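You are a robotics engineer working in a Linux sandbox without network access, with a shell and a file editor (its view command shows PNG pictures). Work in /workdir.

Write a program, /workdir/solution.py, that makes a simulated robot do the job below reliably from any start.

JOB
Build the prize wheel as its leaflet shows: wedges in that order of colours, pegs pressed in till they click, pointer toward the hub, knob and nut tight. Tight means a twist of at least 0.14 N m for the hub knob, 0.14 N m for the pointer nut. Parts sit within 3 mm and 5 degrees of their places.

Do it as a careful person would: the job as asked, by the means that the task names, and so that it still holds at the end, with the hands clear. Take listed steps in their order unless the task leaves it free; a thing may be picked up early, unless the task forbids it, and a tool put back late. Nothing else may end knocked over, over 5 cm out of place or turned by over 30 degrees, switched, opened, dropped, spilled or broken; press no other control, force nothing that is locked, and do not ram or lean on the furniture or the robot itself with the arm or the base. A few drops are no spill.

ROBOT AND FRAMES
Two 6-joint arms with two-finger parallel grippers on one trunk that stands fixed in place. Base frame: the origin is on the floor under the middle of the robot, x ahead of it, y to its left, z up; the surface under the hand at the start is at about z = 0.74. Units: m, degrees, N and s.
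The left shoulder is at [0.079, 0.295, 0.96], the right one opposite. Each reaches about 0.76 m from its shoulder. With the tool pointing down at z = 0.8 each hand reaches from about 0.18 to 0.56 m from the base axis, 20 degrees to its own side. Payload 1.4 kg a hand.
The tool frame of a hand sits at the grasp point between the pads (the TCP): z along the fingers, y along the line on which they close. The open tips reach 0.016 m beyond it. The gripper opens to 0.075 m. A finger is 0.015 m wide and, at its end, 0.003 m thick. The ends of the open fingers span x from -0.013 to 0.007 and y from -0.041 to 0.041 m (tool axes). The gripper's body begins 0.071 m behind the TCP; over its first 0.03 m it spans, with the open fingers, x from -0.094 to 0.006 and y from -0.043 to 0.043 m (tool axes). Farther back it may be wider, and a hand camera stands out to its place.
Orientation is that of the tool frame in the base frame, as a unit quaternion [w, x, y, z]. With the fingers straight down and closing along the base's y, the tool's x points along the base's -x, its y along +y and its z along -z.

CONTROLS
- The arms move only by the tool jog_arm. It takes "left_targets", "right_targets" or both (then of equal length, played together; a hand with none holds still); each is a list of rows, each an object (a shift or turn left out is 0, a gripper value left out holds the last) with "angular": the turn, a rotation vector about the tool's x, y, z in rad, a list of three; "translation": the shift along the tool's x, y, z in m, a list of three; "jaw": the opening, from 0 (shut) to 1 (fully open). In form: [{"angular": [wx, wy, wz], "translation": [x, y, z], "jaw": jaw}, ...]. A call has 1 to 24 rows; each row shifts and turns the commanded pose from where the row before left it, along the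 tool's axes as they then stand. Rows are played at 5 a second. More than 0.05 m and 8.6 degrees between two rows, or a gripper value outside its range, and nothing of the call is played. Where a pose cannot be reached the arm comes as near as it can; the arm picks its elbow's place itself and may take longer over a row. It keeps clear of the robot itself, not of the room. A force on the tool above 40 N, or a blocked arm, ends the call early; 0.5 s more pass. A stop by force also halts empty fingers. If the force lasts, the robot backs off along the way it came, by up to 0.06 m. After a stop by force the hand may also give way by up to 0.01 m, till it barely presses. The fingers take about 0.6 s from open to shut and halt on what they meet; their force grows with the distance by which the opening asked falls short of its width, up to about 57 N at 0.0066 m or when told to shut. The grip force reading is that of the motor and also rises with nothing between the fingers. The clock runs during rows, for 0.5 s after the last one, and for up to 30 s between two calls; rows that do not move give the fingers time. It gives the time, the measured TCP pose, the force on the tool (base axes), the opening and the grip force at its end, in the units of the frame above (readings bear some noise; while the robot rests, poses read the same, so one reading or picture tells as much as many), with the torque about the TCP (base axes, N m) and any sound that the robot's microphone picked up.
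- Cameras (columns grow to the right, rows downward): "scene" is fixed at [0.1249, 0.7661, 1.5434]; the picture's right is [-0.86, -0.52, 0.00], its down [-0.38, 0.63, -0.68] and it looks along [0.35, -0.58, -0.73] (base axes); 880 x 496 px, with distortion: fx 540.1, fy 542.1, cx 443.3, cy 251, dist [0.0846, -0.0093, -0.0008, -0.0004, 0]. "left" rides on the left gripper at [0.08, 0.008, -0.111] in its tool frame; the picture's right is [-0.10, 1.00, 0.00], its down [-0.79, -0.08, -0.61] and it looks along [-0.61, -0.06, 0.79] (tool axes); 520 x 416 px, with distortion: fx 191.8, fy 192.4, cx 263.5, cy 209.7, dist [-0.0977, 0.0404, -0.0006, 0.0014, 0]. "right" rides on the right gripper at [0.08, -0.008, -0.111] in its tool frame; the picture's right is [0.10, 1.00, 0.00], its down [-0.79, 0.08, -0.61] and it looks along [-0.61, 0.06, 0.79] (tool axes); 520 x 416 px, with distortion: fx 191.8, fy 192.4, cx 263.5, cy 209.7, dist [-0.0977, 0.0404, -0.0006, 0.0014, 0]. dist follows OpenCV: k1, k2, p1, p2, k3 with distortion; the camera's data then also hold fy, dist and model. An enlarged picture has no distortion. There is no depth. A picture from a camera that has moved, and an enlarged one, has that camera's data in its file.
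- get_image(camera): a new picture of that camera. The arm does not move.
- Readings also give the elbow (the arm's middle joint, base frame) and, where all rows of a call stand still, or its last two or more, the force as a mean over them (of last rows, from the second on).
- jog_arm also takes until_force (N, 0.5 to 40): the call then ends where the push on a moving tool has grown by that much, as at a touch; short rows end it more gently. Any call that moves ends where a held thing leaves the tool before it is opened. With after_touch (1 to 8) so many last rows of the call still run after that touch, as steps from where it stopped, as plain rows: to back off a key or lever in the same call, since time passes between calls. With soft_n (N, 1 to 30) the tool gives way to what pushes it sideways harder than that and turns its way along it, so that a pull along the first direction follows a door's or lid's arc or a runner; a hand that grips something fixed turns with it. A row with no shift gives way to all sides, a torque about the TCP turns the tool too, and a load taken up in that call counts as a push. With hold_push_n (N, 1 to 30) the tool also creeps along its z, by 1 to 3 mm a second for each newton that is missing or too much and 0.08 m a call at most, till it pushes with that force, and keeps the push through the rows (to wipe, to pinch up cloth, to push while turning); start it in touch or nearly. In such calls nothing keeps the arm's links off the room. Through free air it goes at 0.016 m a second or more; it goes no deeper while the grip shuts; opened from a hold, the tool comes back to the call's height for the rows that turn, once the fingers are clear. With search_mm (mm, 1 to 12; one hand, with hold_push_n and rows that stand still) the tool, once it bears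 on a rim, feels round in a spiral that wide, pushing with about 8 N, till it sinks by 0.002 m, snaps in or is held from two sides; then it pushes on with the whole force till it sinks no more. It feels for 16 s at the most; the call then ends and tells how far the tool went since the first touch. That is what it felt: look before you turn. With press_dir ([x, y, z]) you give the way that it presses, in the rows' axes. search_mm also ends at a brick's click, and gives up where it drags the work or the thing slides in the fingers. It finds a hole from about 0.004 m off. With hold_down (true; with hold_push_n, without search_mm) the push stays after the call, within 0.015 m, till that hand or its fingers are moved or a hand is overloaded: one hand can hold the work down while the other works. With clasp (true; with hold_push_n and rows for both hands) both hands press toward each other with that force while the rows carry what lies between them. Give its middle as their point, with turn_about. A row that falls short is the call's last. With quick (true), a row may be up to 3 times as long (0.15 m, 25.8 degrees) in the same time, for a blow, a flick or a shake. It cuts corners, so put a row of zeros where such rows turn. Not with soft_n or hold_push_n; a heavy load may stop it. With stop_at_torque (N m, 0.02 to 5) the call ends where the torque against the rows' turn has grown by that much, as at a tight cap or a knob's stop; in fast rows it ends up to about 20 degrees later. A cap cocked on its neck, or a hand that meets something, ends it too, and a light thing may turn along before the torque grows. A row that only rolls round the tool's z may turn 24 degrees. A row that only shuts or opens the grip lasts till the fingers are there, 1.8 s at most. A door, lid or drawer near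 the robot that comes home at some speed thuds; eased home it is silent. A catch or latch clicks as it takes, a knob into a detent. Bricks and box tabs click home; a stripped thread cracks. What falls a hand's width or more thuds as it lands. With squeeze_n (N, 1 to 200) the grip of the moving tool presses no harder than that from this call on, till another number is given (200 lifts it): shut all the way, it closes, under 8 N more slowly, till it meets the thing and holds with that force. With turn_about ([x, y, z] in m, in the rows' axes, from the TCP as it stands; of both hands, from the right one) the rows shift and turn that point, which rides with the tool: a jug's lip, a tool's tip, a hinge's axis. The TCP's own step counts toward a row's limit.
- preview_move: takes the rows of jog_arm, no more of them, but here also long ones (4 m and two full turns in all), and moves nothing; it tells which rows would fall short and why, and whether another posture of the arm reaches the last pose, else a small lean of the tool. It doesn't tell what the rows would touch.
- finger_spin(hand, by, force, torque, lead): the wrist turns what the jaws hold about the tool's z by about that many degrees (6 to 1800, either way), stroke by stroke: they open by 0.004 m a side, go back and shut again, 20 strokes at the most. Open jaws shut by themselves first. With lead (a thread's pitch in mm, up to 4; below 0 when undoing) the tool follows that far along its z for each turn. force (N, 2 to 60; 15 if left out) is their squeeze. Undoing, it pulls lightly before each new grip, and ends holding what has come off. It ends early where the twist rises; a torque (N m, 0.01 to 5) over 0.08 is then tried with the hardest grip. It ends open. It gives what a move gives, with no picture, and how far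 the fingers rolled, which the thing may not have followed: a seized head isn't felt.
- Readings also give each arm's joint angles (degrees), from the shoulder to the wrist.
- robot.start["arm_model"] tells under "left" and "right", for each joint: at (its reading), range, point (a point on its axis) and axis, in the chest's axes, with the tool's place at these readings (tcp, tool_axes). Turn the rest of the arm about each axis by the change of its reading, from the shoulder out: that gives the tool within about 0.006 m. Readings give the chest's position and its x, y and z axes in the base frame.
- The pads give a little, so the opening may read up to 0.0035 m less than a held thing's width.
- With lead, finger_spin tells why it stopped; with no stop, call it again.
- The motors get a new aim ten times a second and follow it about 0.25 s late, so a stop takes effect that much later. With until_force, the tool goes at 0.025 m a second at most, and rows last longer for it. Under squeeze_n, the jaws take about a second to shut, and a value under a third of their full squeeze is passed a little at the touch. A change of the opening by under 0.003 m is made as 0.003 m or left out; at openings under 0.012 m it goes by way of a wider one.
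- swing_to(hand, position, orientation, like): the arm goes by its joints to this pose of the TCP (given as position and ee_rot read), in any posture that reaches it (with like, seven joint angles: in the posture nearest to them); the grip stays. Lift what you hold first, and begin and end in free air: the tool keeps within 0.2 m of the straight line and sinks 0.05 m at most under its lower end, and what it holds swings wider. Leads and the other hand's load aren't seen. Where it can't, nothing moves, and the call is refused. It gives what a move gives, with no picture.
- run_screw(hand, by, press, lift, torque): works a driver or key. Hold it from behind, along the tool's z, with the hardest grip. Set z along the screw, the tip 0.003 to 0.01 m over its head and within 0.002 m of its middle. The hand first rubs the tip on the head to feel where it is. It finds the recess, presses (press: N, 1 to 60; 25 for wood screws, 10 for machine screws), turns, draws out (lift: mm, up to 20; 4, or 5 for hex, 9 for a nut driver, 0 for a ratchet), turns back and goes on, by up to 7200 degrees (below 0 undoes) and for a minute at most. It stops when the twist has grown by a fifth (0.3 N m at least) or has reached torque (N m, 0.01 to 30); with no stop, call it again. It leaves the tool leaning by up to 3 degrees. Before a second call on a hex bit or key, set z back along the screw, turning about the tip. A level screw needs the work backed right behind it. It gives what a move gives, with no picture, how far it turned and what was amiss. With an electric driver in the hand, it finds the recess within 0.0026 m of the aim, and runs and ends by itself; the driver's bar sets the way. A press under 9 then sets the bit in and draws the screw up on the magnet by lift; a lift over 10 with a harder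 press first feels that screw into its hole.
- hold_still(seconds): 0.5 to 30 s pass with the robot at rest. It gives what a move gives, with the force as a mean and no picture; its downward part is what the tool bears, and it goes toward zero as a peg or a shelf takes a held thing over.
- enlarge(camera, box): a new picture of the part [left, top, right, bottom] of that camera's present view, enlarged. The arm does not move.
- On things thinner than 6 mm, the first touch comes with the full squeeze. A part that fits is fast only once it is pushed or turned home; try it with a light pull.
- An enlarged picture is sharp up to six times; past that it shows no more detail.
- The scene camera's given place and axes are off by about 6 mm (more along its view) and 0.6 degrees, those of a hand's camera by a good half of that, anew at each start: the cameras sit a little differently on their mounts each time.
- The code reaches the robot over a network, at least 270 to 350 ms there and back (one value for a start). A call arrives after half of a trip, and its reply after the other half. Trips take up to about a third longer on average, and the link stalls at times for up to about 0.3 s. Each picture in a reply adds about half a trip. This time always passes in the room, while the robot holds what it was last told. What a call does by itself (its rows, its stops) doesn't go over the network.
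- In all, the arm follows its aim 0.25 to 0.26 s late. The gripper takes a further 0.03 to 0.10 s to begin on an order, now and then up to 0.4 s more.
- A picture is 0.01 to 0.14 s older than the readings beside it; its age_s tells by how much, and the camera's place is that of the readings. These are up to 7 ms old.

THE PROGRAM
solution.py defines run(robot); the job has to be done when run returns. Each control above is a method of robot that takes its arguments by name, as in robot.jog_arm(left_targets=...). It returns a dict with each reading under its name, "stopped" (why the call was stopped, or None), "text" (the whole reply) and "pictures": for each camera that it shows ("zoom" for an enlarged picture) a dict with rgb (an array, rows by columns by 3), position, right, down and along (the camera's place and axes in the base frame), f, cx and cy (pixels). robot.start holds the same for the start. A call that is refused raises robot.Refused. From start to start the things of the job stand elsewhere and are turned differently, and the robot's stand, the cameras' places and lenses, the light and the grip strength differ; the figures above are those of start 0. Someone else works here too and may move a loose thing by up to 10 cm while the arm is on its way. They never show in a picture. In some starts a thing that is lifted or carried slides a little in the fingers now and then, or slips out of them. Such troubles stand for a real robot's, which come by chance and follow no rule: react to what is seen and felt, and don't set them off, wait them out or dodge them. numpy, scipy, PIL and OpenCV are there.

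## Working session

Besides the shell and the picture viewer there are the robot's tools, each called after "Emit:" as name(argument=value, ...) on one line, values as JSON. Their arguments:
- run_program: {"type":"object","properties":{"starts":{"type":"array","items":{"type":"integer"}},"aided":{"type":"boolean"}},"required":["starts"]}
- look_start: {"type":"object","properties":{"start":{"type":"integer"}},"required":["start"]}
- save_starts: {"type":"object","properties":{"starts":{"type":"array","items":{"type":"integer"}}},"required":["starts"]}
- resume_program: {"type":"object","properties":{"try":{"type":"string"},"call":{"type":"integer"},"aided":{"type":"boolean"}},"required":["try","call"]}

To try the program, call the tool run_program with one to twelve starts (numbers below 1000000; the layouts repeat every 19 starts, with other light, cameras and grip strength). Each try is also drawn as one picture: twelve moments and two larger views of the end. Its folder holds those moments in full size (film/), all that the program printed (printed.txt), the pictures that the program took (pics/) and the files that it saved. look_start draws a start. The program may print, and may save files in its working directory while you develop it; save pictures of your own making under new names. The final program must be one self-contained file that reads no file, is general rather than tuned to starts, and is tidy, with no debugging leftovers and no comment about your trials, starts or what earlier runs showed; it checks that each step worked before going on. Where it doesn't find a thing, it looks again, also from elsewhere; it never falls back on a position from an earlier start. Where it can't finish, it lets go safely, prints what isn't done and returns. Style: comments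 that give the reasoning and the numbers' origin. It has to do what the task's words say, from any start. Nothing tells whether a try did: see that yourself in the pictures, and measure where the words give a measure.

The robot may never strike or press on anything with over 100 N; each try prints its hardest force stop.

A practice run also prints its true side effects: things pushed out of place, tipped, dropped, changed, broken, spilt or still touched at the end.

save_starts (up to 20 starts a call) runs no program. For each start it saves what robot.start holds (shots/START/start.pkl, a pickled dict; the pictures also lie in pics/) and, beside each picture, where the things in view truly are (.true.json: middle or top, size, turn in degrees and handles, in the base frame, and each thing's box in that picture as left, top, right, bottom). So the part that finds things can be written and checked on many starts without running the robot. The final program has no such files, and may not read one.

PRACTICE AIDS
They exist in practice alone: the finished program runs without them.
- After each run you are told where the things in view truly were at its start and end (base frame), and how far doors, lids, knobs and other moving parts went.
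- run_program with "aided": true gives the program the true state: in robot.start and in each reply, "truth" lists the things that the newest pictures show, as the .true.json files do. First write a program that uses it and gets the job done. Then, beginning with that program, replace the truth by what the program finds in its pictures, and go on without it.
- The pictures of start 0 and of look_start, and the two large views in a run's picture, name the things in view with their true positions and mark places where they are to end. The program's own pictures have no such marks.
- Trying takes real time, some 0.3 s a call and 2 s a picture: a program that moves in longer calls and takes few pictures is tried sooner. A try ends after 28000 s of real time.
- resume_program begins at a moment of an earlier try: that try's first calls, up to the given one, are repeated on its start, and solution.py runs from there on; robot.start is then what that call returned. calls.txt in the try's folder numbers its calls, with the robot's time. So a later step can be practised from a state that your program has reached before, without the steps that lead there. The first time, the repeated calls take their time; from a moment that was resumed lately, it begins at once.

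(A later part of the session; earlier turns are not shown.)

```bash
cd /workdir; wc -l dev/src/*.py; cat dev/src/70_hands.py
```

```text
   113 dev/src/00_head.py
    96 dev/src/10_chain.py
   252 dev/src/20_arm.py
   108 dev/src/30_calib.py
   101 dev/src/40_shapes.py
    62 dev/src/42_parts.py
   139 dev/src/44_kinds.py
   115 dev/src/45_fit.py
   241 dev/src/50_find.py
    71 dev/src/55_bench.py
   126 dev/src/60_plan.py
   228 dev/src/62_model.py
   272 dev/src/70_hands.py
   238 dev/src/75_fitting.py
    98 dev/src/78_review.py
   228 dev/src/80_job.py
  2488 total
# ---------------------------------------------------------------------------------------------
# Looking, taking and putting
# ---------------------------------------------------------------------------------------------

HOVER = 45 * MM     # over a grip: near enough for a sharp look, and the open fingers hide nothing
SQUEEZE = 35        # N
# A held part: its pose in tool axes, the gap, the arm's trim without it, and where it came from.
Load = collections.namedtuple("Load", "part pose width trim origin")


def flattened(pose, height):
    return upright(at_height(place_of(pose), height), yaw_of(pose))


def box_around(point, size):
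    return point + size * np.array(list(itertools.product((-1, 1), repeat=3)))


class Hands:
    """Moves one arm at a time, while the other waits at its side."""

    def __init__(self, robot):
        self.arms = [Arm(robot, side) for side in SIDES]
        self.bench = Bench(self.arms)
        self.arm, self.load = self.arms[0], None
        self.shaken = False    # whether the hand is still where a mishap left it
        self.unsure = False    # whether the assembly has to be looked over before the work goes on

    def park(self):
        self.travel(self.arm.berth, FULL_GAP)

    def use(self, arm):
        if arm is not self.arm:
            self.park()
            self.arm = arm

    def travel(self, goal, gap=None):
        """Straight up as far as needed, across by the joints, and straight down to the goal."""
        arm, obstacles = self.arm, self.bench.obstacles()
        load = self.load and carry(self.load.pose, skin(self.load.part.shape.solids, 8 * MM))
        for ease, floor in itertools.product((2, 1, 0), np.arange(0.04, 0.27, 0.02)):
            ends = [shift(z=max(floor - pose[2, 3], 0)) @ pose for pose in (arm.pose, goal)]
            up = arm.line(arm.pose, ends[0], 30 * MM)
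            down = arm.line(goal, ends[1], 30 * MM)[::-1]
            across = arm.chain.pose(np.vstack([up[-1], arm.chain.steps(up[-1], down[0], 15 * MM)]))
            if obstacles.clears(across, max(arm.gap, gap or 0), ease, load).all():
                break
        else:
            raise Trouble("the hand has no free way")
        note('travel', arm.side, 'ease', ease, 'floor', floor, level=1 + (ease == 2))  # dev
        arm.sweep([*up, *down, arm.chain.joints(goal)], gap)
        arm.settle(goal, 10 * MM)

    def look_round(self, point, size, count=3):
        """Pictures of a place from several sides, as steep as the arm allows."""
        self.use(min(self.arms, key=lambda arm: apart(arm.chain.base, point) - 0.1 * (arm is self.arm)))
        arm, pictures = self.arm, []
        sides, slants = np.mgrid[-60:61:20, 5:66:10].reshape(2, -1) * DEG
        heading = np.arctan2(*(point - arm.chain.base)[1::-1])
        # The fingers hide the middle of the view; it is free 15 degrees off the tool's axis.
        sight = np.array([-np.sin(15 * DEG), 0, np.cos(15 * DEG)])
        tools = (hand_pose(point, heading + sides, slants - 15 * DEG)
                 @ shift(*(-max(0.24, 2.2 * size) * sight - place_of(arm.mount()))))
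        tools = np.vstack([shift(z=rise) @ tools for rise in (0.0, 0.04)])
        worth = np.exp(-strain(arm, tools, 0.0)) * self.bench.obstacles().clears(tools, FULL_GAP, 2)
        while len(pictures) < count and worth.max() > 0:
            tool = tools[worth.argmax()]
            self.travel(tool, FULL_GAP)
            pictures.append(arm.picture(point + size * np.array([[1, 0, 0], [-1, 0, 0], [0, 1, 0], [0, -1, 0]])))
            eyes = place_of(tools @ arm.mount())
            worth *= np.minimum(length(eyes - place_of(tool @ arm.mount())) / 0.15, 1) ** 2
        return pictures

    def screens(self, picture, but=()):
        """What may stand between the camera and the thing looked at."""
        things = [(part.shape, part.pose) for part in self.bench.placed(but)]
        things = [thing for thing in things if apart(place_of(thing[1]), place_of(picture.pose)) < 0.35]
        if self.load and self.load.part not in but:
            things.append((self.load.part.shape, picture.tool @ self.load.pose))
        return [(picture.hand, picture.tool)] + things

    def spot(self, part, spread):
        """A close look at a part. Returns where it is seen, and how sure it is that this is the part."""
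        middle = carry(part.pose, part.shape.corners).mean(0)
        picture = self.arm.picture(box_around(middle, 0.3 * part.shape.size + 6 * MM))
        screens = self.screens(picture, [part]) + [(FLOOR, part.footing)] * (not part.fitted)
        seen = observe(picture, part.shape, part.pose, spread, screens)
        # Seen at a glancing angle, colours pale; sharp edges then make up for that.
        merit = seen.quality * max(colour_fit([picture], part.shape, seen.pose, part.colour), 0.5)
        show(picture, 'spot ' + part.name, part.shape, part.pose, seen, merit)  # dev
        return seen.pose, merit

    def sight(self, parts, point, size, yaw):
        """A look round this point at parts of the assembly that move as one; yaw is their doubt in degrees."""
        bench = self.bench
        picture = self.arm.picture(box_around(point, size))
        pose, shape = flattened(parts[0].pose, bench.height_of(parts[0])), joined(parts)
        seen = observe(picture, shape, pose, spread_of(0.25, yaw, 2, 0.6), self.screens(picture, parts))
        show(picture, 'sight ' + parts[0].name, shape, parts[0].pose, seen, 0)  # dev
        if seen.quality < 0.28:
            raise Trouble(f"the {parts[0].name} is not where it was")
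        bench.move_on_axle(parts, seen.pose)

    def opening(self, tool, width, part):
        """How wide the fingers may open round the part, with the tool there."""
        wide, narrow = opened(width, OPENINGS)
        return wide if self.bench.obstacles([part]).clears(tool, wide, 1) else narrow

    def reach_for(self, part, tool, gap):
        """Down from above until the open fingers are round the part."""
        arm = self.arm
        top = carry(part.pose, part.shape.corners)[:, 2].max()
        tips = carry(tool, hand_shape(0).corners)[:, 2].min()
        over = shift(z=np.clip(top - tips + 5 * MM, 0, HOVER)) @ tool
        arm.glide(over, 12 * MM, jaw=gap)
        arm.settle(over, 1.5 * MM)
        arm.glide(tool, 5 * MM)
        note('reach', part.name, (place_of(arm.pose) - place_of(tool)) / MM)  # dev
        if length(place_of(arm.pose) - place_of(tool)) > 2.2 * MM:
            arm.settle(tool, 1.5 * MM)
        if length(place_of(arm.pose) - place_of(tool)) > 4 * MM:
            raise Trouble(f"the fingers did not get round the {part.name}")

    def close_on(self, part, width, squeeze=SQUEEZE):
        self.arm.grip(0.0, squeeze)
        note('gap', self.arm.gap / MM, 'of', width / MM, level=1 + (squeeze < 20))  # dev
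        # The pads give by up to 3.5 mm.
        if not -4.5 * MM < self.arm.gap - width < 2 * MM:
            raise Trouble(f"the fingers did not close on the {part.name}")

    def take(self, part, grip):
        arm, gap = self.arm, self.opening(part.pose @ grip.approach, grip.span, part)
        self.travel(shift(z=HOVER) @ part.pose @ grip.approach, gap)
        pose, merit = self.spot(part, spread_of(0.5, 0.3 / max(part.shape.size, 0.05), 2.5, 0.8))
        if merit < 0.3:
            part.lose()
            raise Trouble(f"the {part.name} is not where it was")
        part.lay(pose)
        if arm.slack(arm.chain.joints(part.pose @ grip.approach)) < 2 * DEG:
            raise Trouble(f"the {part.name} lies too far off for this grip")
        self.reach_for(part, part.pose @ grip.approach, gap)
        self.close_on(part, grip.width)
        # The fingers have centred the part between them and turned it square to them.
        part.pose = part.pose @ grip.approach @ inverse(grip.hold)
        held = inverse(arm.pose) @ part.pose
        held = shift(y=inverse(grip.hold)[1, 3] - held[1, 3]) @ held
        self.load, part.pose = Load(part, held, arm.gap, arm.trim, part.pose), None

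    def check_load(self):
        """Looks how the part sits in the fingers."""
        arm, (part, held, width, *_) = self.arm, self.load
        if arm.gap < width - 4 * MM:
            raise Trouble(f"the {part.name} slipped out of the fingers")
        picture = arm.picture(carry(arm.pose @ held, 1.15 * part.shape.corners - 0.15 * part.shape.corners.mean(0)))
        # Between the pads it can slide and swing, but hardly move along their closing line.
        axes = np.kron(np.eye(2), picture.tool[:3, :3])
        firm, loose = (axes @ np.diag(np.r_[np.multiply(turns, DEG), np.multiply(shifts, MM)] ** 2) @ axes.T
                       for turns, shifts in (((1, 2, 2), (0.8, 0.8, 0.8)), ((2, 7, 4), (3.5, 1.2, 3.5))))
        hand = [(picture.hand, picture.tool)]
        seen = observe(picture, part.shape, picture.tool @ held, firm, hand)
        show(picture, 'held ' + part.name, part.shape, picture.tool @ held, seen, 0)  # dev
        for _ in range(3):
            other = observe(picture, part.shape, seen.pose, loose, hand)
            if other.quality < seen.quality + 0.05:
                break
            seen = other
            show(picture, 'SLID ' + part.name, part.shape, picture.tool @ held, seen, 0)  # dev
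        if seen.quality < 0.4:
            raise Trouble(f"the {part.name} has shifted in the fingers")
        self.load = self.load._replace(pose=inverse(picture.tool) @ seen.pose)
        arm.tip = place_of(self.load.pose)
        note('  change in tool axes', difference(self.load.pose, held)[:3] / DEG, difference(self.load.pose, held)[3:] / MM, 'gap', arm.gap / MM)  # dev

    def height_over(self, goal):
        """How far the held part still is above this pose."""
        return (self.arm.pose @ self.load.pose)[2, 3] - goal[2, 3]

    def lower(self, goal, most=6):
        """Down to the goal in steps so short that the soft arm cannot push hard; where the part
        sticks, with up to so many newtons more. Returns the height that is left."""
        arm, tool, push = self.arm, goal @ inverse(self.load.pose), 0.0
        left = self.height_over(goal)
        while push <= most and left > 1.2 * MM:
            before = left
            arm.glide(shift(z=max(before - 16 * MM, -0.5 * MM * most)) @ tool, 5 * MM, push)
            left = self.height_over(goal)
            note('lower', before / MM, '->', left / MM, 'push', push, (place_of(arm.pose @ self.load.pose) - place_of(goal))[:2] / MM, arm.force[2])  # dev
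            if before - left < min(5 * MM, 0.5 * before):
                push += 3
        return left

    def let_go(self, pose):
        """Leaves the held part at this pose and draws the hand up."""
        arm, load = self.arm, self.load
        self.load, load.part.pose, arm.tip, arm.trim = None, pose, np.zeros(3), load.trim
        arm.grip(self.opening(arm.pose, load.width + 2 * MM, load.part))
        arm.glide(shift(z=HOVER) @ arm.pose)

    def put_down(self, goal):
        self.travel(shift(z=20 * MM) @ goal @ inverse(self.load.pose))
        self.check_load()
        self.lower(goal)
        part = self.load.part
        self.let_go(shift(*(place_of(self.arm.pose @ self.load.pose) - place_of(goal))[:2]) @ goal)
        part.rest = min(part.rests, key=lambda rest: abs(rest.pose[2, 2] - goal[2, 2]))
        part.pose = flattened(part.footing, 0.0) @ part.rest.pose

    def withdraw(self):
        """After a mishap the hand rises clear, and what it still holds goes back where it came from."""
        arm, load = self.arm, self.load
        arm.send([arm.aim(arm.joints)] * 3)    # time for the fingers to shut, if they are empty
        if load and arm.gap < load.width - 4 * MM:
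            load.part.lose(place_of(arm.pose))
            self.load, arm.trim = None, load.trim
        if not self.load:
            arm.tip = np.zeros(3)
            arm.grip(arm.gap + 8 * MM)
        arm.glide(shift(z=HOVER) @ arm.pose)
        if self.load:
            self.travel(shift(z=30 * MM) @ load.origin @ inverse(load.pose))
            self.lower(load.origin, 3)
            self.let_go(load.origin)
        self.shaken = False

    def slide(self, parts, handle, hold, width, path):
        """Leads the first of these parts through these poses, with the tool at hold in its axes."""
        arm, part = self.arm, parts[0]
        gap = opened(width, OPENINGS[1] if part.fitted else OPENINGS[0])
        self.reach_for(handle, part.pose @ hold, gap)
        self.close_on(handle, width)
        held = inverse(arm.pose) @ part.pose
        for pose in path:
            arm.glide(pose @ hold, 8 * MM)
        # The drag bends the soft arm; so much farther it has to aim.
        arm.glide(nudged(pose @ hold, difference(pose @ hold, arm.pose)), 5 * MM)
        note('slid', difference(arm.pose @ held, path[-1]) * 1000)  # dev
        self.bench.move_on_axle(parts, flattened(arm.pose @ held, part.pose[2, 3]))
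        arm.grip(gap)
        arm.glide(shift(z=HOVER + 0.01) @ arm.pose)

    def shoulder_line(self, tool):
        """Joint angles at this pose, and the turn of the shoulder alone that lowers the load by a metre.

        However the shoulder jerks, the load then keeps to a known arc, and is not pushed aside.
        """
        q = self.arm.chain.joints(tool)
        return q, np.eye(6)[1] / -self.arm.chain.jacobian(q, place_of(tool @ self.load.pose))[5, 1]

    def probe(self, goal, entry, enough):
        """Tries to slip the held part onto its shaft or into its hole, which begins entry above the goal."""
        arm = self.arm
        q, per_metre = self.shoulder_line(shift(z=entry - 1 * MM) @ goal @ inverse(self.load.pose))
        start = arm.chain.pose(q - 7 * MM * per_metre)
        arm.glide(start)
        arm.settle(start, 0.8 * MM, -arm.chain.jacobian(q, place_of(start @ self.load.pose))[3:] @ per_metre)
        start = arm.spare_heading(arm.chain.joints(start)[None])[0]
        # Friction takes up to 11 mm of the command; what is left pushes with 7 N at the most.
        for depths in ((8, 10, 12, 14, 16), (18, 19), (21, 22), (24, 25), (27, 28)):
            arm.send([arm.aim(start + depth * MM * per_metre) for depth in depths])
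            sunk = entry - self.height_over(goal)
            note('probe sunk', sunk / MM, (place_of(arm.pose @ self.load.pose) - place_of(goal))[:2] / MM, arm.force)  # dev
            if sunk > 4 * MM:
                break
        return sunk > enough

    def comes_up(self):
        """Whether the held part follows a pull of some 3 N, which is half the weight of the stand."""
        arm, height = self.arm, self.arm.pose[2, 3]
        q, per_metre = self.shoulder_line(arm.pose)
        arm.send([arm.aim(q - rise * MM * per_metre) for rise in (0, 4, 7, 9, 11, 13, 13)])
        note('pull rise', (arm.pose[2, 3] - height) / MM, arm.force)  # dev
        return arm.pose[2, 3] - height > 3.5 * MM
```

```bash
cd /workdir; cat dev/src/75_fitting.py
```

```text
# ---------------------------------------------------------------------------------------------
# Fitting the parts
# ---------------------------------------------------------------------------------------------

# Twists as the wrist reads them, which is up to 0.1 N m too much for its own friction.
CLUTCH = 0.23    # squeeze times width while running down: the fingers slip before the stand turns
SEATED = 0.17    # a free thread reads 0.14 at the most
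TIGHT = 0.30     # well over the 0.14 that is asked for


class Fitter(Hands):

    def sight_wheel(self):
        self.sight(self.bench.wheel(), place_of(self.bench.stand.pose) + 0.045 * UP, np.array([0.08, 0.08, 0.03]), 4)

    def sight_seat(self, part, entry):
        """A last look, from the hand that will do the work, at what the part goes onto."""
        bench = self.bench
        if part.shape in (WEDGE, PEG, COLLAR, KNOB):
            self.sight_wheel()
        elif part.shape is DISC:
            self.sight(bench.fixed(), place_of(bench.stand.pose) + 0.045 * UP, np.array([0.08, 0.08, 0.03]), 1)
        else:
            self.sight(bench.fixed(), entry, 0.035, 1)

    def lay_wedge(self, goal, entry):
        """The ribs leave no play at the seat, but they flare: down farther out, then in toward the hub."""
        arm, outside, to_tool = self.arm, goal @ shift(3 * MM), inverse(self.load.pose)
        arm.glide(shift(z=entry + 4 * MM) @ outside @ to_tool)
        arm.settle(shift(z=entry + 4 * MM) @ outside @ to_tool, 1 * MM)
        if self.lower(outside) > 2.5 * MM:
            return False
        arm.glide(shift(z=-1 * MM) @ goal @ shift(-5 * MM) @ to_tool, 2 * MM)
        note('wedge in', difference(self.arm.pose @ self.load.pose, goal) * 1000)  # dev
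        return True

    def slip_on(self, goal, entry):
        if not self.probe(goal, entry, 4 * MM):
            return False
        return self.lower(goal) < 2.5 * MM

    def plant_peg(self, goal, entry):
        """A loose wedge may have slid outward: the peg goes into its hole there, and takes it home."""
        wedge = min((part for part in self.bench.wheel() if part.shape is WEDGE),
                    key=lambda part: apart(place_of(part.pose), place_of(goal)))
        outward, spread = wedge.pose[:3, 0], spread_of(0.3, 1.5, 0.4, 0.3)
        spread[3:, 3:] += np.outer(outward, outward) * (2 * MM) ** 2
        hole = place_of(self.spot(wedge, spread)[0])
        if not self.probe(shift(*(hole - place_of(goal))[:2]) @ goal, entry, 4 * MM):
            return False
        # Its thin tip is in; let go before the shank has followed, it may topple.
        return self.lower(shift(*((PEG_PROUD - 0.5 * MM) * UP - 1.5 * MM * outward)) @ goal) < 4.5 * MM

    def start_thread(self, goal, entry):
        """Knob and nut sink only 2 mm before they meet the thread; after one stroke it holds them."""
        arm = self.arm
        if not self.probe(goal, entry, 1 * MM):
            return False
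        arm.grip(0.0, 1.5 * CLUTCH / self.load.width)
        arm.follow(shift(z=self.height_over(goal)) @ goal @ STROKE @ inverse(self.load.pose), 2)
        note('first stroke', (place_of(arm.pose @ self.load.pose) - place_of(goal)) / MM, arm.moment[2] * 1000)  # dev
        if self.comes_up():
            arm.grip(0.0, SQUEEZE)
            return False
        return True

    def hold_over(self, pose):
        """Brings the held part to where the camera sees both it and what it goes onto, which is under this pose."""
        arm, tool = self.arm, pose @ inverse(self.load.pose)
        if self.load.part.shape is not POINTER:
            return self.travel(tool)
        # The pointer would hide its stud. It comes in from the side, so the joints' play stays as it is in the picture.
        side = min((1, -1), key=lambda side: strain(arm, tool @ shift(y=side * 35 * MM), 0.0))
        self.travel(tool @ shift(y=side * 35 * MM))
        arm.glide(tool @ shift(y=side * 24 * MM), 4 * MM)

    def fit(self, part, goal):
        """Brings the held part to its seat."""
        bench, entry = self.bench, self.bench.seats(part)[1]
        anchor = bench.disc if part.shape in (WEDGE, PEG) else bench.stand
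        seat = inverse(anchor.pose) @ goal
        ways = {WEDGE: self.lay_wedge, PEG: self.plant_peg, KNOB: self.start_thread, NUT: self.start_thread}
        # A picture tells least about distance, so the last attempts aim a little nearer and farther.
        for farther in (0.0, 0.0, -1.8 * MM, 1.8 * MM):
            self.hold_over(shift(z=entry + 0.025) @ anchor.pose @ seat)
            self.check_load()
            self.sight_seat(part, place_of(anchor.pose @ seat) + entry * UP)
            goal = anchor.pose @ seat
            away = unit(at_height(place_of(goal) - place_of(self.arm.pose @ self.arm.mount()), 0.0))
            if ways.get(part.shape, self.slip_on)(shift(*(farther * away)) @ goal, entry):
                break
            self.arm.glide(shift(z=entry + 0.025 - self.height_over(goal)) @ self.arm.pose)
        else:
            raise Trouble(f"the {part.name} does not go in")
        part.fitted = True
        self.let_go(shift(z=self.height_over(goal) * (part.shape in (PEG, KNOB, NUT))) @ goal)
        self.confirm(part)

    def confirm(self, part):
        """One look at a part that was just left on the stand; a doubt calls for a look from all sides."""
        # A peg may lean until it is pressed; the pointer droops by 10 degrees until the nut is tight.
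        loose = not part.done or part.shape is POINTER
        pose, merit = self.spot(part, spread_of(5 if loose else 2, 4, 1.5, 3))
        if merit < 0.42 or part.done and is_off(part, pose):
            self.unsure = True
        elif loose:
            part.pose = pose

    def hover_over(self, part, grips, costs):
        """Brings the best hand for it over a part on the stand. Returns the grip, its width and the gap."""
        side, grip = cheapest(costs)
        note('HOVER', part.name, SIDES[side], costs.min())  # dev
        if np.isinf(costs.min()):
            raise Trouble(f"no hand can get at the {part.name}")
        self.use(self.arms[side])
        hold, width, pose = grips.tools[grip], grips.widths[grip], flattened(part.pose, part.pose[2, 3])
        gap = self.opening(pose @ hold, width, part)
        self.travel(shift(z=HOVER) @ pose @ hold, gap)
        return hold, width, gap

    def press(self, peg):
        """Takes a peg that stands in its hole by the head, and pushes it down until it clicks."""
        bench, disc = self.bench, self.bench.disc
        seat = inverse(disc.pose) @ bench.seat_under(peg)
        costs = grip_costs(self.arms, bench.obstacles([peg]), PEG_HEAD, (disc.pose @ seat)[None])[:, 0]
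        hold, width, gap = self.hover_over(peg, PEG_HEAD, costs)
        arm = self.arm
        self.sight_wheel()
        pose, merit = self.spot(peg, spread_of(4, 1, 1.5, 2))
        if merit < 0.42:
            raise Trouble(f"the {peg.name} is not in its hole")
        # A peg that leans has its head off the hole. The fingers right it along their closing line;
        # of its lean across that line, the hand has to take account.
        seat, head = disc.pose @ seat, shift(z=0.03)
        self.reach_for(peg, shift(*(place_of(pose @ head) - place_of(seat @ head))) @ seat @ hold, gap)
        self.close_on(peg, width, 200)
        closing = (seat @ hold)[:3, 1]
        lean = np.cross(UP, pose[:3, 2]) @ closing * closing
        home = nudged(seat @ head, np.r_[-0.7 * lean, 0, 0, 0]) @ inverse(head) @ hold
        note('lean', np.cross(UP, pose[:3, 2]) / DEG, lean / DEG, 'foot', (place_of(pose) - place_of(seat)) / MM)  # dev
        arm.heard, arm.tip, peg.pose = "", place_of(inverse(hold) @ head), seat
        proud = is_off(peg, pose)
        if proud and apart(place_of(pose), place_of(seat)) > 1.8 * MM:
            arm.glide(shift(z=PEG_PROUD + 2 * MM) @ home, 2 * MM)
        try:
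            for push in (6, 14, 20, 25):    # a straight peg clicks at 15 to 19 N
                arm.glide(home, 3 * MM, push)
                note('push', push, difference(arm.pose, home)[3:] / MM, arm.force[2])  # dev
                if "snap" in arm.heard:
                    break
        finally:    # one that was down already has clicked before
            peg.fast = "snap" in arm.heard or not proud
            peg.pose, arm.tip = seat if peg.fast else pose, np.zeros(3)
        arm.glide(home, 3 * MM)
        arm.grip(gap)
        arm.glide(shift(z=HOVER) @ arm.pose)
        if not peg.fast:
            raise Trouble(f"the {peg.name} did not click")
        self.sight_wheel()
        self.confirm(peg)

    def tighten(self, part):
        """Twists a seated knob or nut with the hardest grip; whether it reached the end of its thread."""
        arm, axis = self.arm, upright(place_of(part.pose))
        arm.grip(0.0)
        start, twists = arm.pose, []
        # The wrist gives 0.17 N m a degree. The push keeps the stand from turning along.
        for angle in np.arange(0, 45) * DEG:
            q = arm.chain.joints(axis @ turn(2, -angle) @ inverse(axis) @ start)
            arm.send([arm.aim(q + arm.give(10), np.eye(6)[5])])
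            twists.append(arm.moment[2])
            twist = np.median(twists[-5:])    # single readings are off by up to 0.2 N m
            if len(twists) > 6 and not SEATED - 0.03 < twist < TIGHT:
                break
        note('tighten', np.array(twists) * 100)  # dev
        arm.send([arm.aim(arm.joints)])
        return twist >= TIGHT

    def screw(self, part):
        """Runs a knob or nut that has caught its thread down to its seat, and tightens it."""
        bench = self.bench
        part.pose = shift(z=3 * MM) @ bench.seats(part)[0][0]    # halfway down the thread
        costs = stroke_costs(self.arms, bench.obstacles([part]), part.rest.firm, part.pose[None])[:, 0]
        hold, width, gap = self.hover_over(part, part.rest.firm, costs)
        arm = self.arm
        self.sight_seat(part, place_of(part.pose))
        tools = shift(z=3 * MM) @ bench.seats(part)[0][0] @ STROKE @ hold
        self.reach_for(part, tools[0], gap)
        # 7 mm of thread take 40 to 50 strokes.
        for _ in range(70):
            self.close_on(part, width, CLUTCH / width)
            arm.follow(tools)
            twist, part.strokes = arm.moment[2], part.strokes + 1
            note('stroke', part.strokes, (place_of(arm.pose) - place_of(tools[-1])) / MM, 'gap', arm.gap / MM, 'Mz %.0f' % (twist * 1000), level=1 + (twist < .14))  # dev
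            self.return_stroke(tools, gap)
            if twist > SEATED or part.strokes > 45 and part.strokes % 5 == 0:
                part.fast = self.tighten(part)
                self.return_stroke(tools, gap)
                if part.fast:
                    break
        arm.glide(shift(z=HOVER) @ arm.pose)
        if not part.fast:
            raise Trouble(f"the {part.name} does not tighten")
        for clamped in [part] + [bench.parts["pointer"]] * (part.shape is NUT):
            clamped.pose = bench.seats(clamped)[0][0]
        self.sight_seat(part, place_of(part.pose))
        self.confirm(part)

    def return_stroke(self, tools, gap):
        """With open fingers, from wherever on the stroke the hand is, back to its beginning."""
        arm = self.arm
        arm.grip(gap)
        arm.follow(tools[max(np.argmin([length(difference(tool, arm.pose)[:3]) for tool in tools]), 1)::-1])
        if length(place_of(arm.pose) - place_of(tools[0])) > 3.5 * MM:
            arm.settle(tools[0], 1.5 * MM)

    def turn_wheel(self, angle):
        """Turns the wheel by its hub or, once the collar is on that, by a peg."""
        bench, disc = self.bench, self.bench.disc
        wheel, options = bench.wheel(), []
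        by_hub = not bench.parts["collar"].fitted
        grips = disc.rest.firm if by_hub else PEG_HEAD
        # A long turn is made in shares; the more of them, the dearer.
        for shares in range(1, int(abs(angle) / (45 * DEG)) + 2):
            path = turn(2, np.linspace(0, angle / shares, int(abs(angle) / shares / (15 * DEG)) + 2))
            for handle in [disc] if by_hub else [part for part in wheel if part.shape is PEG]:
                way = disc.pose @ path @ inverse(disc.pose) @ handle.pose
                costs = np.maximum(grip_costs(self.arms, bench.obstacles(wheel), grips, way).max(1),
                                   grip_costs(self.arms, bench.obstacles([handle]), grips, way[:1])[:, 0])
                options.append((costs.min() + shares, costs, shares, path, handle))
        _, costs, shares, path, handle = min(options, key=lambda option: option[0])
        note('TURN', angle / DEG, shares)  # dev
        hold, width, _ = self.hover_over(handle, grips, costs)
        self.sight_wheel()
        self.slide(wheel, handle, inverse(disc.pose) @ handle.pose @ hold, width, (disc.pose @ path)[1:])
        self.sight_wheel()
        if shares > 1:
            self.turn_wheel(angle * (1 - 1 / shares))
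```

```bash
cd /workdir; cat dev/src/78_review.py dev/src/80_job.py
```

```text
# ---------------------------------------------------------------------------------------------
# Looking the assembly over
# ---------------------------------------------------------------------------------------------

# A part under one that sits right sits right too, and is mostly hidden.
COVERS = {BEARING: DISC, DISC: WEDGE, COLLAR: KNOB, POST: POINTER, POINTER: NUT}


def is_off(part, pose):
    """Whether a part that is seen at this pose is out of its seat. The pictures err by up to 2 mm;
    a peg that has not clicked stands 8 mm proud, and a wedge on a rib 5 mm."""
    if part.shape is WEDGE:    # its peg will draw it in
        moves = carry(pose, WEDGE.corners) - carry(part.pose, WEDGE.corners)
        return moves[:, 2].max() > 2.8 * MM or length(moves).max() > 5 * MM
    return length(place_of(pose) - place_of(part.pose)) > (4 if part.shape is PEG else 2.5) * MM


def relocate(bench, views, parts, turns, doubt):
    """Finds the stand or the wheel again, trying it at these turns (degrees) from where it was."""
    shape, finds = joined(parts), []
    screens = [(part.shape, part.pose) for part in bench.assembly() if part not in parts]
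    start, spread = flattened(parts[0].pose, bench.height_of(parts[0])), spread_of(0.2, 12, doubt, 0.5)
    for angle in turns:
        pose, _, quality = fit_to_views(views, shape, start @ turn(2, angle * DEG), spread, screens)
        finds.append((quality, pose))
        if quality > 0.55:
            break
    quality, pose = max(finds, key=lambda find: find[0])
    note('relocate', parts[0].name, quality, difference(pose, parts[0].pose)[:3] / DEG, difference(pose, parts[0].pose)[3:] / MM)  # dev
    if quality < 0.28:
        if len(bench.assembly()) == 1:
            bench.stand.lose()
        raise Trouble(f"the {parts[0].name} is not where it was")
    bench.move_on_axle(parts, pose)


def match_colours(bench, views):
    """The wheel's edges look alike at six turns; the colours tell which one it stands at."""
    wheel, poses = bench.wheel(), bench.disc.pose @ turn(2, np.arange(6) * 60 * DEG)
    wedges = [(part, inverse(bench.disc.pose) @ part.pose) for part in wheel if part.shape is WEDGE]
    fits = [sum(colour_fit(views, WEDGE, pose @ seat, part.colour) for part, seat in wedges) for pose in poses]
    bench.move_together(wheel, poses[np.argmax(fits)])


def refit(bench, views, part, pose, spread):
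    """Where a part on the stand is seen near this pose, and how sure that is (1: barely enough)."""
    screens = [(other.shape, other.pose) for other in bench.assembly() if other is not part]
    seen, _, quality = fit_to_views(views, part.shape, pose, spread, screens)
    merit = quality * colour_fit(views, part.shape, seen, part.colour)
    note('inspect', part.name, quality, merit, difference(seen, pose)[:3] / DEG, difference(seen, pose)[3:] / MM)  # dev
    return seen, merit / (0.42 if part.shape is PEG else 0.2)    # the wedges' white lettering looks half like a peg


def inspect(bench, views, part):
    """Takes back what the pictures do not bear out of a part that is thought to be in its place."""
    spread = spread_of(3, 4, 2, 3) if part.shape is WEDGE or not part.done else spread_of(1, 4, 1, 4)
    pose, merit = refit(bench, views, part, part.pose, spread)
    pinned = part.shape is WEDGE and any(other.shape is PEG and apart(place_of(other.pose), place_of(part.pose)) < 0.02
                                         for other in bench.wheel())
    if merit < 1:
        if not part.fast and not pinned:
            part.lose()
    elif part.shape in (PEG, KNOB, NUT):
        if not part.fast or pose[2, 3] - part.pose[2, 3] > 4 * MM:
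            part.pose, part.fast = pose, False
    elif is_off(part, pose) and not pinned:
        part.pose, part.fitted = pose, False


def look_in_seats(bench, views, part):
    """A missing part may have dropped into its place, or nearly."""
    seats = bench.seats(part)[0][::1 if part.shape is WEDGE else len(SPINS)]
    guesses = [(0, 3), (10, 5), (14, 14)] if part.shape is PEG else [(0, 3), (6, 6)]    # height and doubt of the lean
    finds = [(*refit(bench, views, part, shift(z=height * MM) @ seat, spread_of(lean, 4, 2, 2.5)), seat)
             for seat in seats for height, lean in guesses]
    pose, merit, part.pose = max(finds, key=lambda find: find[1])
    if merit < 1.2:
        part.pose = None
    elif part.shape in (PEG, KNOB, NUT):
        part.pose, part.fitted = pose, True
    elif is_off(part, pose):
        part.pose, part.rest = pose, part.rests[0]
    else:
        part.fitted = True


def review(bench, views):
    if bench.disc.fitted:
        relocate(bench, views, bench.wheel(), [0, 30], 6)
        match_colours(bench, views)
    relocate(bench, views, bench.fixed(), [0, 40, -40, 80, -80], 0.7 if bench.disc.fitted else 6)
    shapes = {part.shape for part in bench.assembly()}
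    for part in bench.assembly()[1:]:
        if COVERS.get(part.shape) not in shapes:
            inspect(bench, views, part)
    for part in bench.due():
        if part.pose is None:
            look_in_seats(bench, views, part)
# ---------------------------------------------------------------------------------------------
# The job
# ---------------------------------------------------------------------------------------------

# Views of the table for the left hand (mirrored for the right): x, y, height, heading, tilt. They
# also move every joint widely, which the calibration needs.
SURVEY = [(0.30, 0.42, 0.24, 0, 0), (0.42, 0.50, 0.19, -20, 15), (0.55, 0.36, 0.21, 10, 17),
          (0.42, 0.35, 0.18, -70, 45), (0.36, 0.33, 0.19, 0, -15), (0.40, 0.25, 0.29, -55, 20),
          (0.50, 0.20, 0.19, 10, 15), (0.30, 0.17, 0.23, 50, 5), (0.50, 0.10, 0.23, -10, 30),
          (0.38, 0.08, 0.19, -100, -15), (0.46, -0.02, 0.22, -15, 35), (0.32, 0.05, 0.26, -20, 15),
          (0.40, 0.22, 0.18, -15, 55)]
# Middles of the patches in which the table is searched from near by.
AREAS = np.array([(x, y, 0.0) for y in (0.55, 0.33, 0.11, -0.11, -0.33) for x in (0.38, 0.6)])
# What a part may lie on besides the table: a flat part, the rack, the stand's plate, the disc, a wedge.
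FLOORS = (12 * MM, RACK_TOP, 20 * MM, 44.8 * MM, 56.8 * MM)

MOVES = 150                 # about 50 make the whole job
MISHAPS, REPEATS = 25, 4    # put up with in all, and of the same one


class Job(Fitter):

    @property
    def setbacks(self):
        """What is worth another attempt. A ValueError comes from a fit or plan that had nothing to go by."""
        return Trouble, self.arm.robot.Refused, ValueError

    def survey(self):
        """Pictures of the whole table from both hands."""
        pictures = []
        for arm in self.arms:
            self.arm, side = arm, np.sign(arm.chain.base[1])
            for x, y, z, heading, tilt in SURVEY:
                arm.sweep([arm.chain.joints(hand_pose([x, y * side, z], heading * side * DEG, tilt * DEG))], FULL_GAP)
                pictures.append(arm.picture())
            arm.sweep([arm.chain.joints(arm.berth)])
        return pictures

    def find(self, plans, parts):
        """Gives these parts the likeliest poses that no other part has."""
        bench, kinds = self.bench, collections.defaultdict(list)
        for part in sorted(parts, key=lambda part: -part.shape.size):
            kinds[part.shape, part.colour].append(part)
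        for alike in kinds.values():
            finds = [find for plan in plans for find in plan.candidates(alike[0], len(alike), bench.placed())]
            for merit, pose, rest in sorted(finds, key=lambda find: -find[0]):
                if alike and merit > alike[0].merit_needed(pose) and not is_taken(alike[0], pose, bench.placed()):
                    part = alike.pop(0)
                    part.pose, part.rest = pose, rest
                    note('found', part.name, merit, place_of(pose) / MM, part.rests.index(rest), level=1 + (len(parts) > 3))  # dev

    def find_lost(self, pictures):
        """On the table first, then on top of other things."""
        bench = self.bench
        overlooked = [part for part in bench.lost() if not part.lost_at]
        self.find([Plan(pictures)], bench.lost())
        for part in set(overlooked) - set(bench.lost()):    # till now it was taken for a fixture
            bench.fixtures[grown(plan_of(part.shape, part.pose), 10 * MM) > 0] = 0
        if bench.lost():
            shelves = [(floor, bench.shelf(floor)) for floor in FLOORS]
            self.find([Plan(pictures, floor, 2, shelf) for floor, shelf in shelves if shelf.any()], bench.lost())
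        for part in bench.placed(bench.assembly()):
            part.lay(part.pose)

    def prepare(self):
        """Calibrates both arms on the room, and finds the kit."""
        self.arms[1].sweep([self.arms[1].chain.joints(self.arms[1].berth)])
        pictures = self.survey()
        calibrate(self.arms, pictures)
        self.take_stock(pictures)

    def take_stock(self, pictures):
        bench, parts = self.bench, list(self.bench.parts.values())
        for arm in self.arms:
            arm.table_shade = table_shade([picture for picture in pictures if picture.arm is arm])
        self.find([Plan(pictures, 0.0, 7)], [part for part in parts if part.shape.size > 0.09])
        level(self.arms, pictures, parts)
        for part in parts:
            part.pose = None
        self.find([Plan(pictures)], parts)
        level(self.arms, pictures, parts)
        bench.inside, bench.fixtures = table_and_fixtures(pictures, bench.placed())
        self.find_lost(pictures)
        bench.inside, bench.fixtures = table_and_fixtures(pictures, bench.placed())

    def search(self, part):
        """Looks for a lost part round the place where it last was, then all over the table."""
        # Each search is a little off the one before, for new views.
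        bench, places = self.bench, AREAS + 0.03 * turn(2, 2.4 * (part.sought + len(part.lost_at)))[:3, 0]
        if part.lost_at:
            places = [at_height(part.lost_at[-1], 0.0), *places[np.argsort(apart(places, part.lost_at[-1]))]]
        for place in places:
            pictures = self.look_round(place, 0.13)
            for other in bench.placed(bench.assembly()):    # what fell may have knocked other things on
                near = apart(place_of(other.pose), place) < 0.13
                views = best_views(pictures, other.shape, other.pose, 3) if near else []
                if views and all(colour_fit([view], other.shape, other.pose, other.colour) < 0.35 for view in views):
                    note('gone', other.name)  # dev
                    other.lose()
            self.find_lost(pictures)
            if part.pose is not None:
                return
        part.sought, self.unsure = part.sought + 1, bench.stand.fitted    # it may have dropped into its seat
        raise Trouble(f"the {part.name} is nowhere to be seen")

    def carry_out(self, leg):
        note('PLAN', leg.part.name, leg.arm.side, 'cost', leg.cost, 'final', leg.final, 'tilt', (np.pi - lean_of(leg.part.pose @ leg.grip.hold)) / DEG, 'width', leg.grip.width / MM, 'span', leg.grip.span / MM)  # dev
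        self.use(leg.arm)
        self.take(leg.part, leg.grip)
        if leg.final:
            self.fit(leg.part, leg.goal)
        else:
            self.put_down(leg.goal)

    def bring_stand(self):
        """Clears the way for the stand, one part a time, and then draws it to where the hands work best."""
        bench, stand, stuck = self.bench, self.bench.stand, []
        while True:
            site, reserved, in_way = bench.choose_site(stuck)
            note('SITE', place_of(site) / MM, [part.name for part in in_way])  # dev
            if not in_way:
                break
            for planner in (bench.plan_aside, bench.plan_access):
                leg = best_of(planner(part, site, reserved) for part in in_way)
                if leg.part:
                    return self.carry_out(leg)
            stuck += in_way
        if apart(place_of(site), place_of(stand.pose)) > 15 * MM:
            ends = np.array([stand.pose, site])
            costs = grip_costs(self.arms, bench.obstacles([stand]), stand.rest.firm, ends).sum(1)
            hold, width, _ = self.hover_over(stand, stand.rest.firm, costs)
            self.sight([stand], place_of(stand.pose), 0.08, 1)
            self.slide([stand], stand, hold, width, [site])
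            self.sight([stand], place_of(stand.pose), 0.08, 4)
        stand.fitted = True

    def work_on(self, parts):
        """One move toward getting these parts of a step done."""
        bench, shape = self.bench, parts[0].shape
        for part in parts:    # a peg that has keeled over in its hole is taken out and put in again
            if shape is PEG and part.fitted and lean_of(part.pose) > 15 * DEG:
                part.fitted, part.rest = False, part.rests[1]
        begun = [part for part in parts if part.fitted]
        if shape is STAND:
            self.bring_stand()
        elif begun:
            (self.press if shape is PEG else self.screw)(begun[0])
        else:
            leg = bench.plan(parts)
            if shape in (WEDGE, PEG) and (angle := bench.handier_turn(leg.part or parts[0])):
                return self.turn_wheel(angle)
            if np.isinf(leg.cost):
                site = bench.stand.pose
                leg = best_of(bench.plan_access(part, site, plan_of(FINISHED, site)) for part in parts)
            if np.isinf(leg.cost):
                parts[0].lose()    # it may be something else that lies there
                raise Trouble(f"no hand can move the {parts[0].name} as it has to")
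            self.carry_out(leg)
        if shape in (WEDGE, PEG, NUT) and all(part.done for part in parts):
            self.unsure = True

    def advance(self):
        """Does the next thing that the state of the work calls for; False when there is none."""
        bench, parts = self.bench, self.bench.due()
        # The leaflet shows the red wedge under the pointer. That is set while the hub is free, and at the end.
        red = bench.parts["red wedge"]
        askew = wrap(yaw_of(bench.stand.pose) - yaw_of(red.pose)) if not parts or parts[0].shape is COLLAR else 0.0
        # What was sought in vain waits for its turn: it may show once other things have been moved.
        at_hand = [part for part in parts if part.pose is not None]
        wanted = [part for part in bench.lost() if not part.sought or part in parts and not at_hand]
        if bench.inside is None:
            self.prepare()
        elif self.unsure and bench.stand.pose is not None:
            review(bench, self.look_round(place_of(bench.stand.pose) + 0.04 * UP, 0.11))
            self.unsure = False
        elif wanted:
            self.search(wanted[0])
        elif abs(askew) > 3 * DEG:
            self.turn_wheel(askew)
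        elif parts:
            self.work_on(at_hand)
        else:
            return False
        return True

    def build(self):
        """Works on through mishaps, for as long as there is hope."""
        mishaps = collections.Counter()
        for _ in range(MOVES):
            try:
                if self.shaken:
                    self.withdraw()
                checkpoint(self)  # dev
                if not self.advance():
                    return
            except self.setbacks as trouble:
                print(f"Mishap: {trouble}.")
                if not isinstance(trouble, Trouble): note(__import__('traceback').format_exc()[-900:])  # dev
                note('TROUBLE', trouble)  # dev
                mishaps[str(trouble)] += 1
                self.shaken = True
                self.arm.shunned.append(self.arm.joints)
                stand = self.bench.stand.pose
                self.unsure |= stand is not None and apart(place_of(self.arm.pose), place_of(stand)) < 0.13
                if sum(mishaps.values()) > MISHAPS or mishaps[str(trouble)] > REPEATS:
                    return

    def retire(self):
        """Leaves the hands empty and clear, and says how the job stands."""
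        for move in [self.withdraw] * self.shaken + [self.park]:
            try:
                move()
            except self.setbacks as trouble:
                print(f"Mishap: {trouble}.")
        undone = [part.name for part in self.bench.parts.values() if not part.done]
        if undone or self.unsure:
            print("Not done:", ", ".join(undone) or "the last look over the wheel")
        else:
            print("The prize wheel is built.")
        note('RESULT', undone)  # dev


def run(robot):
    job = Job(robot)
    try:
        job.build()
    finally:
        job.retire()
```

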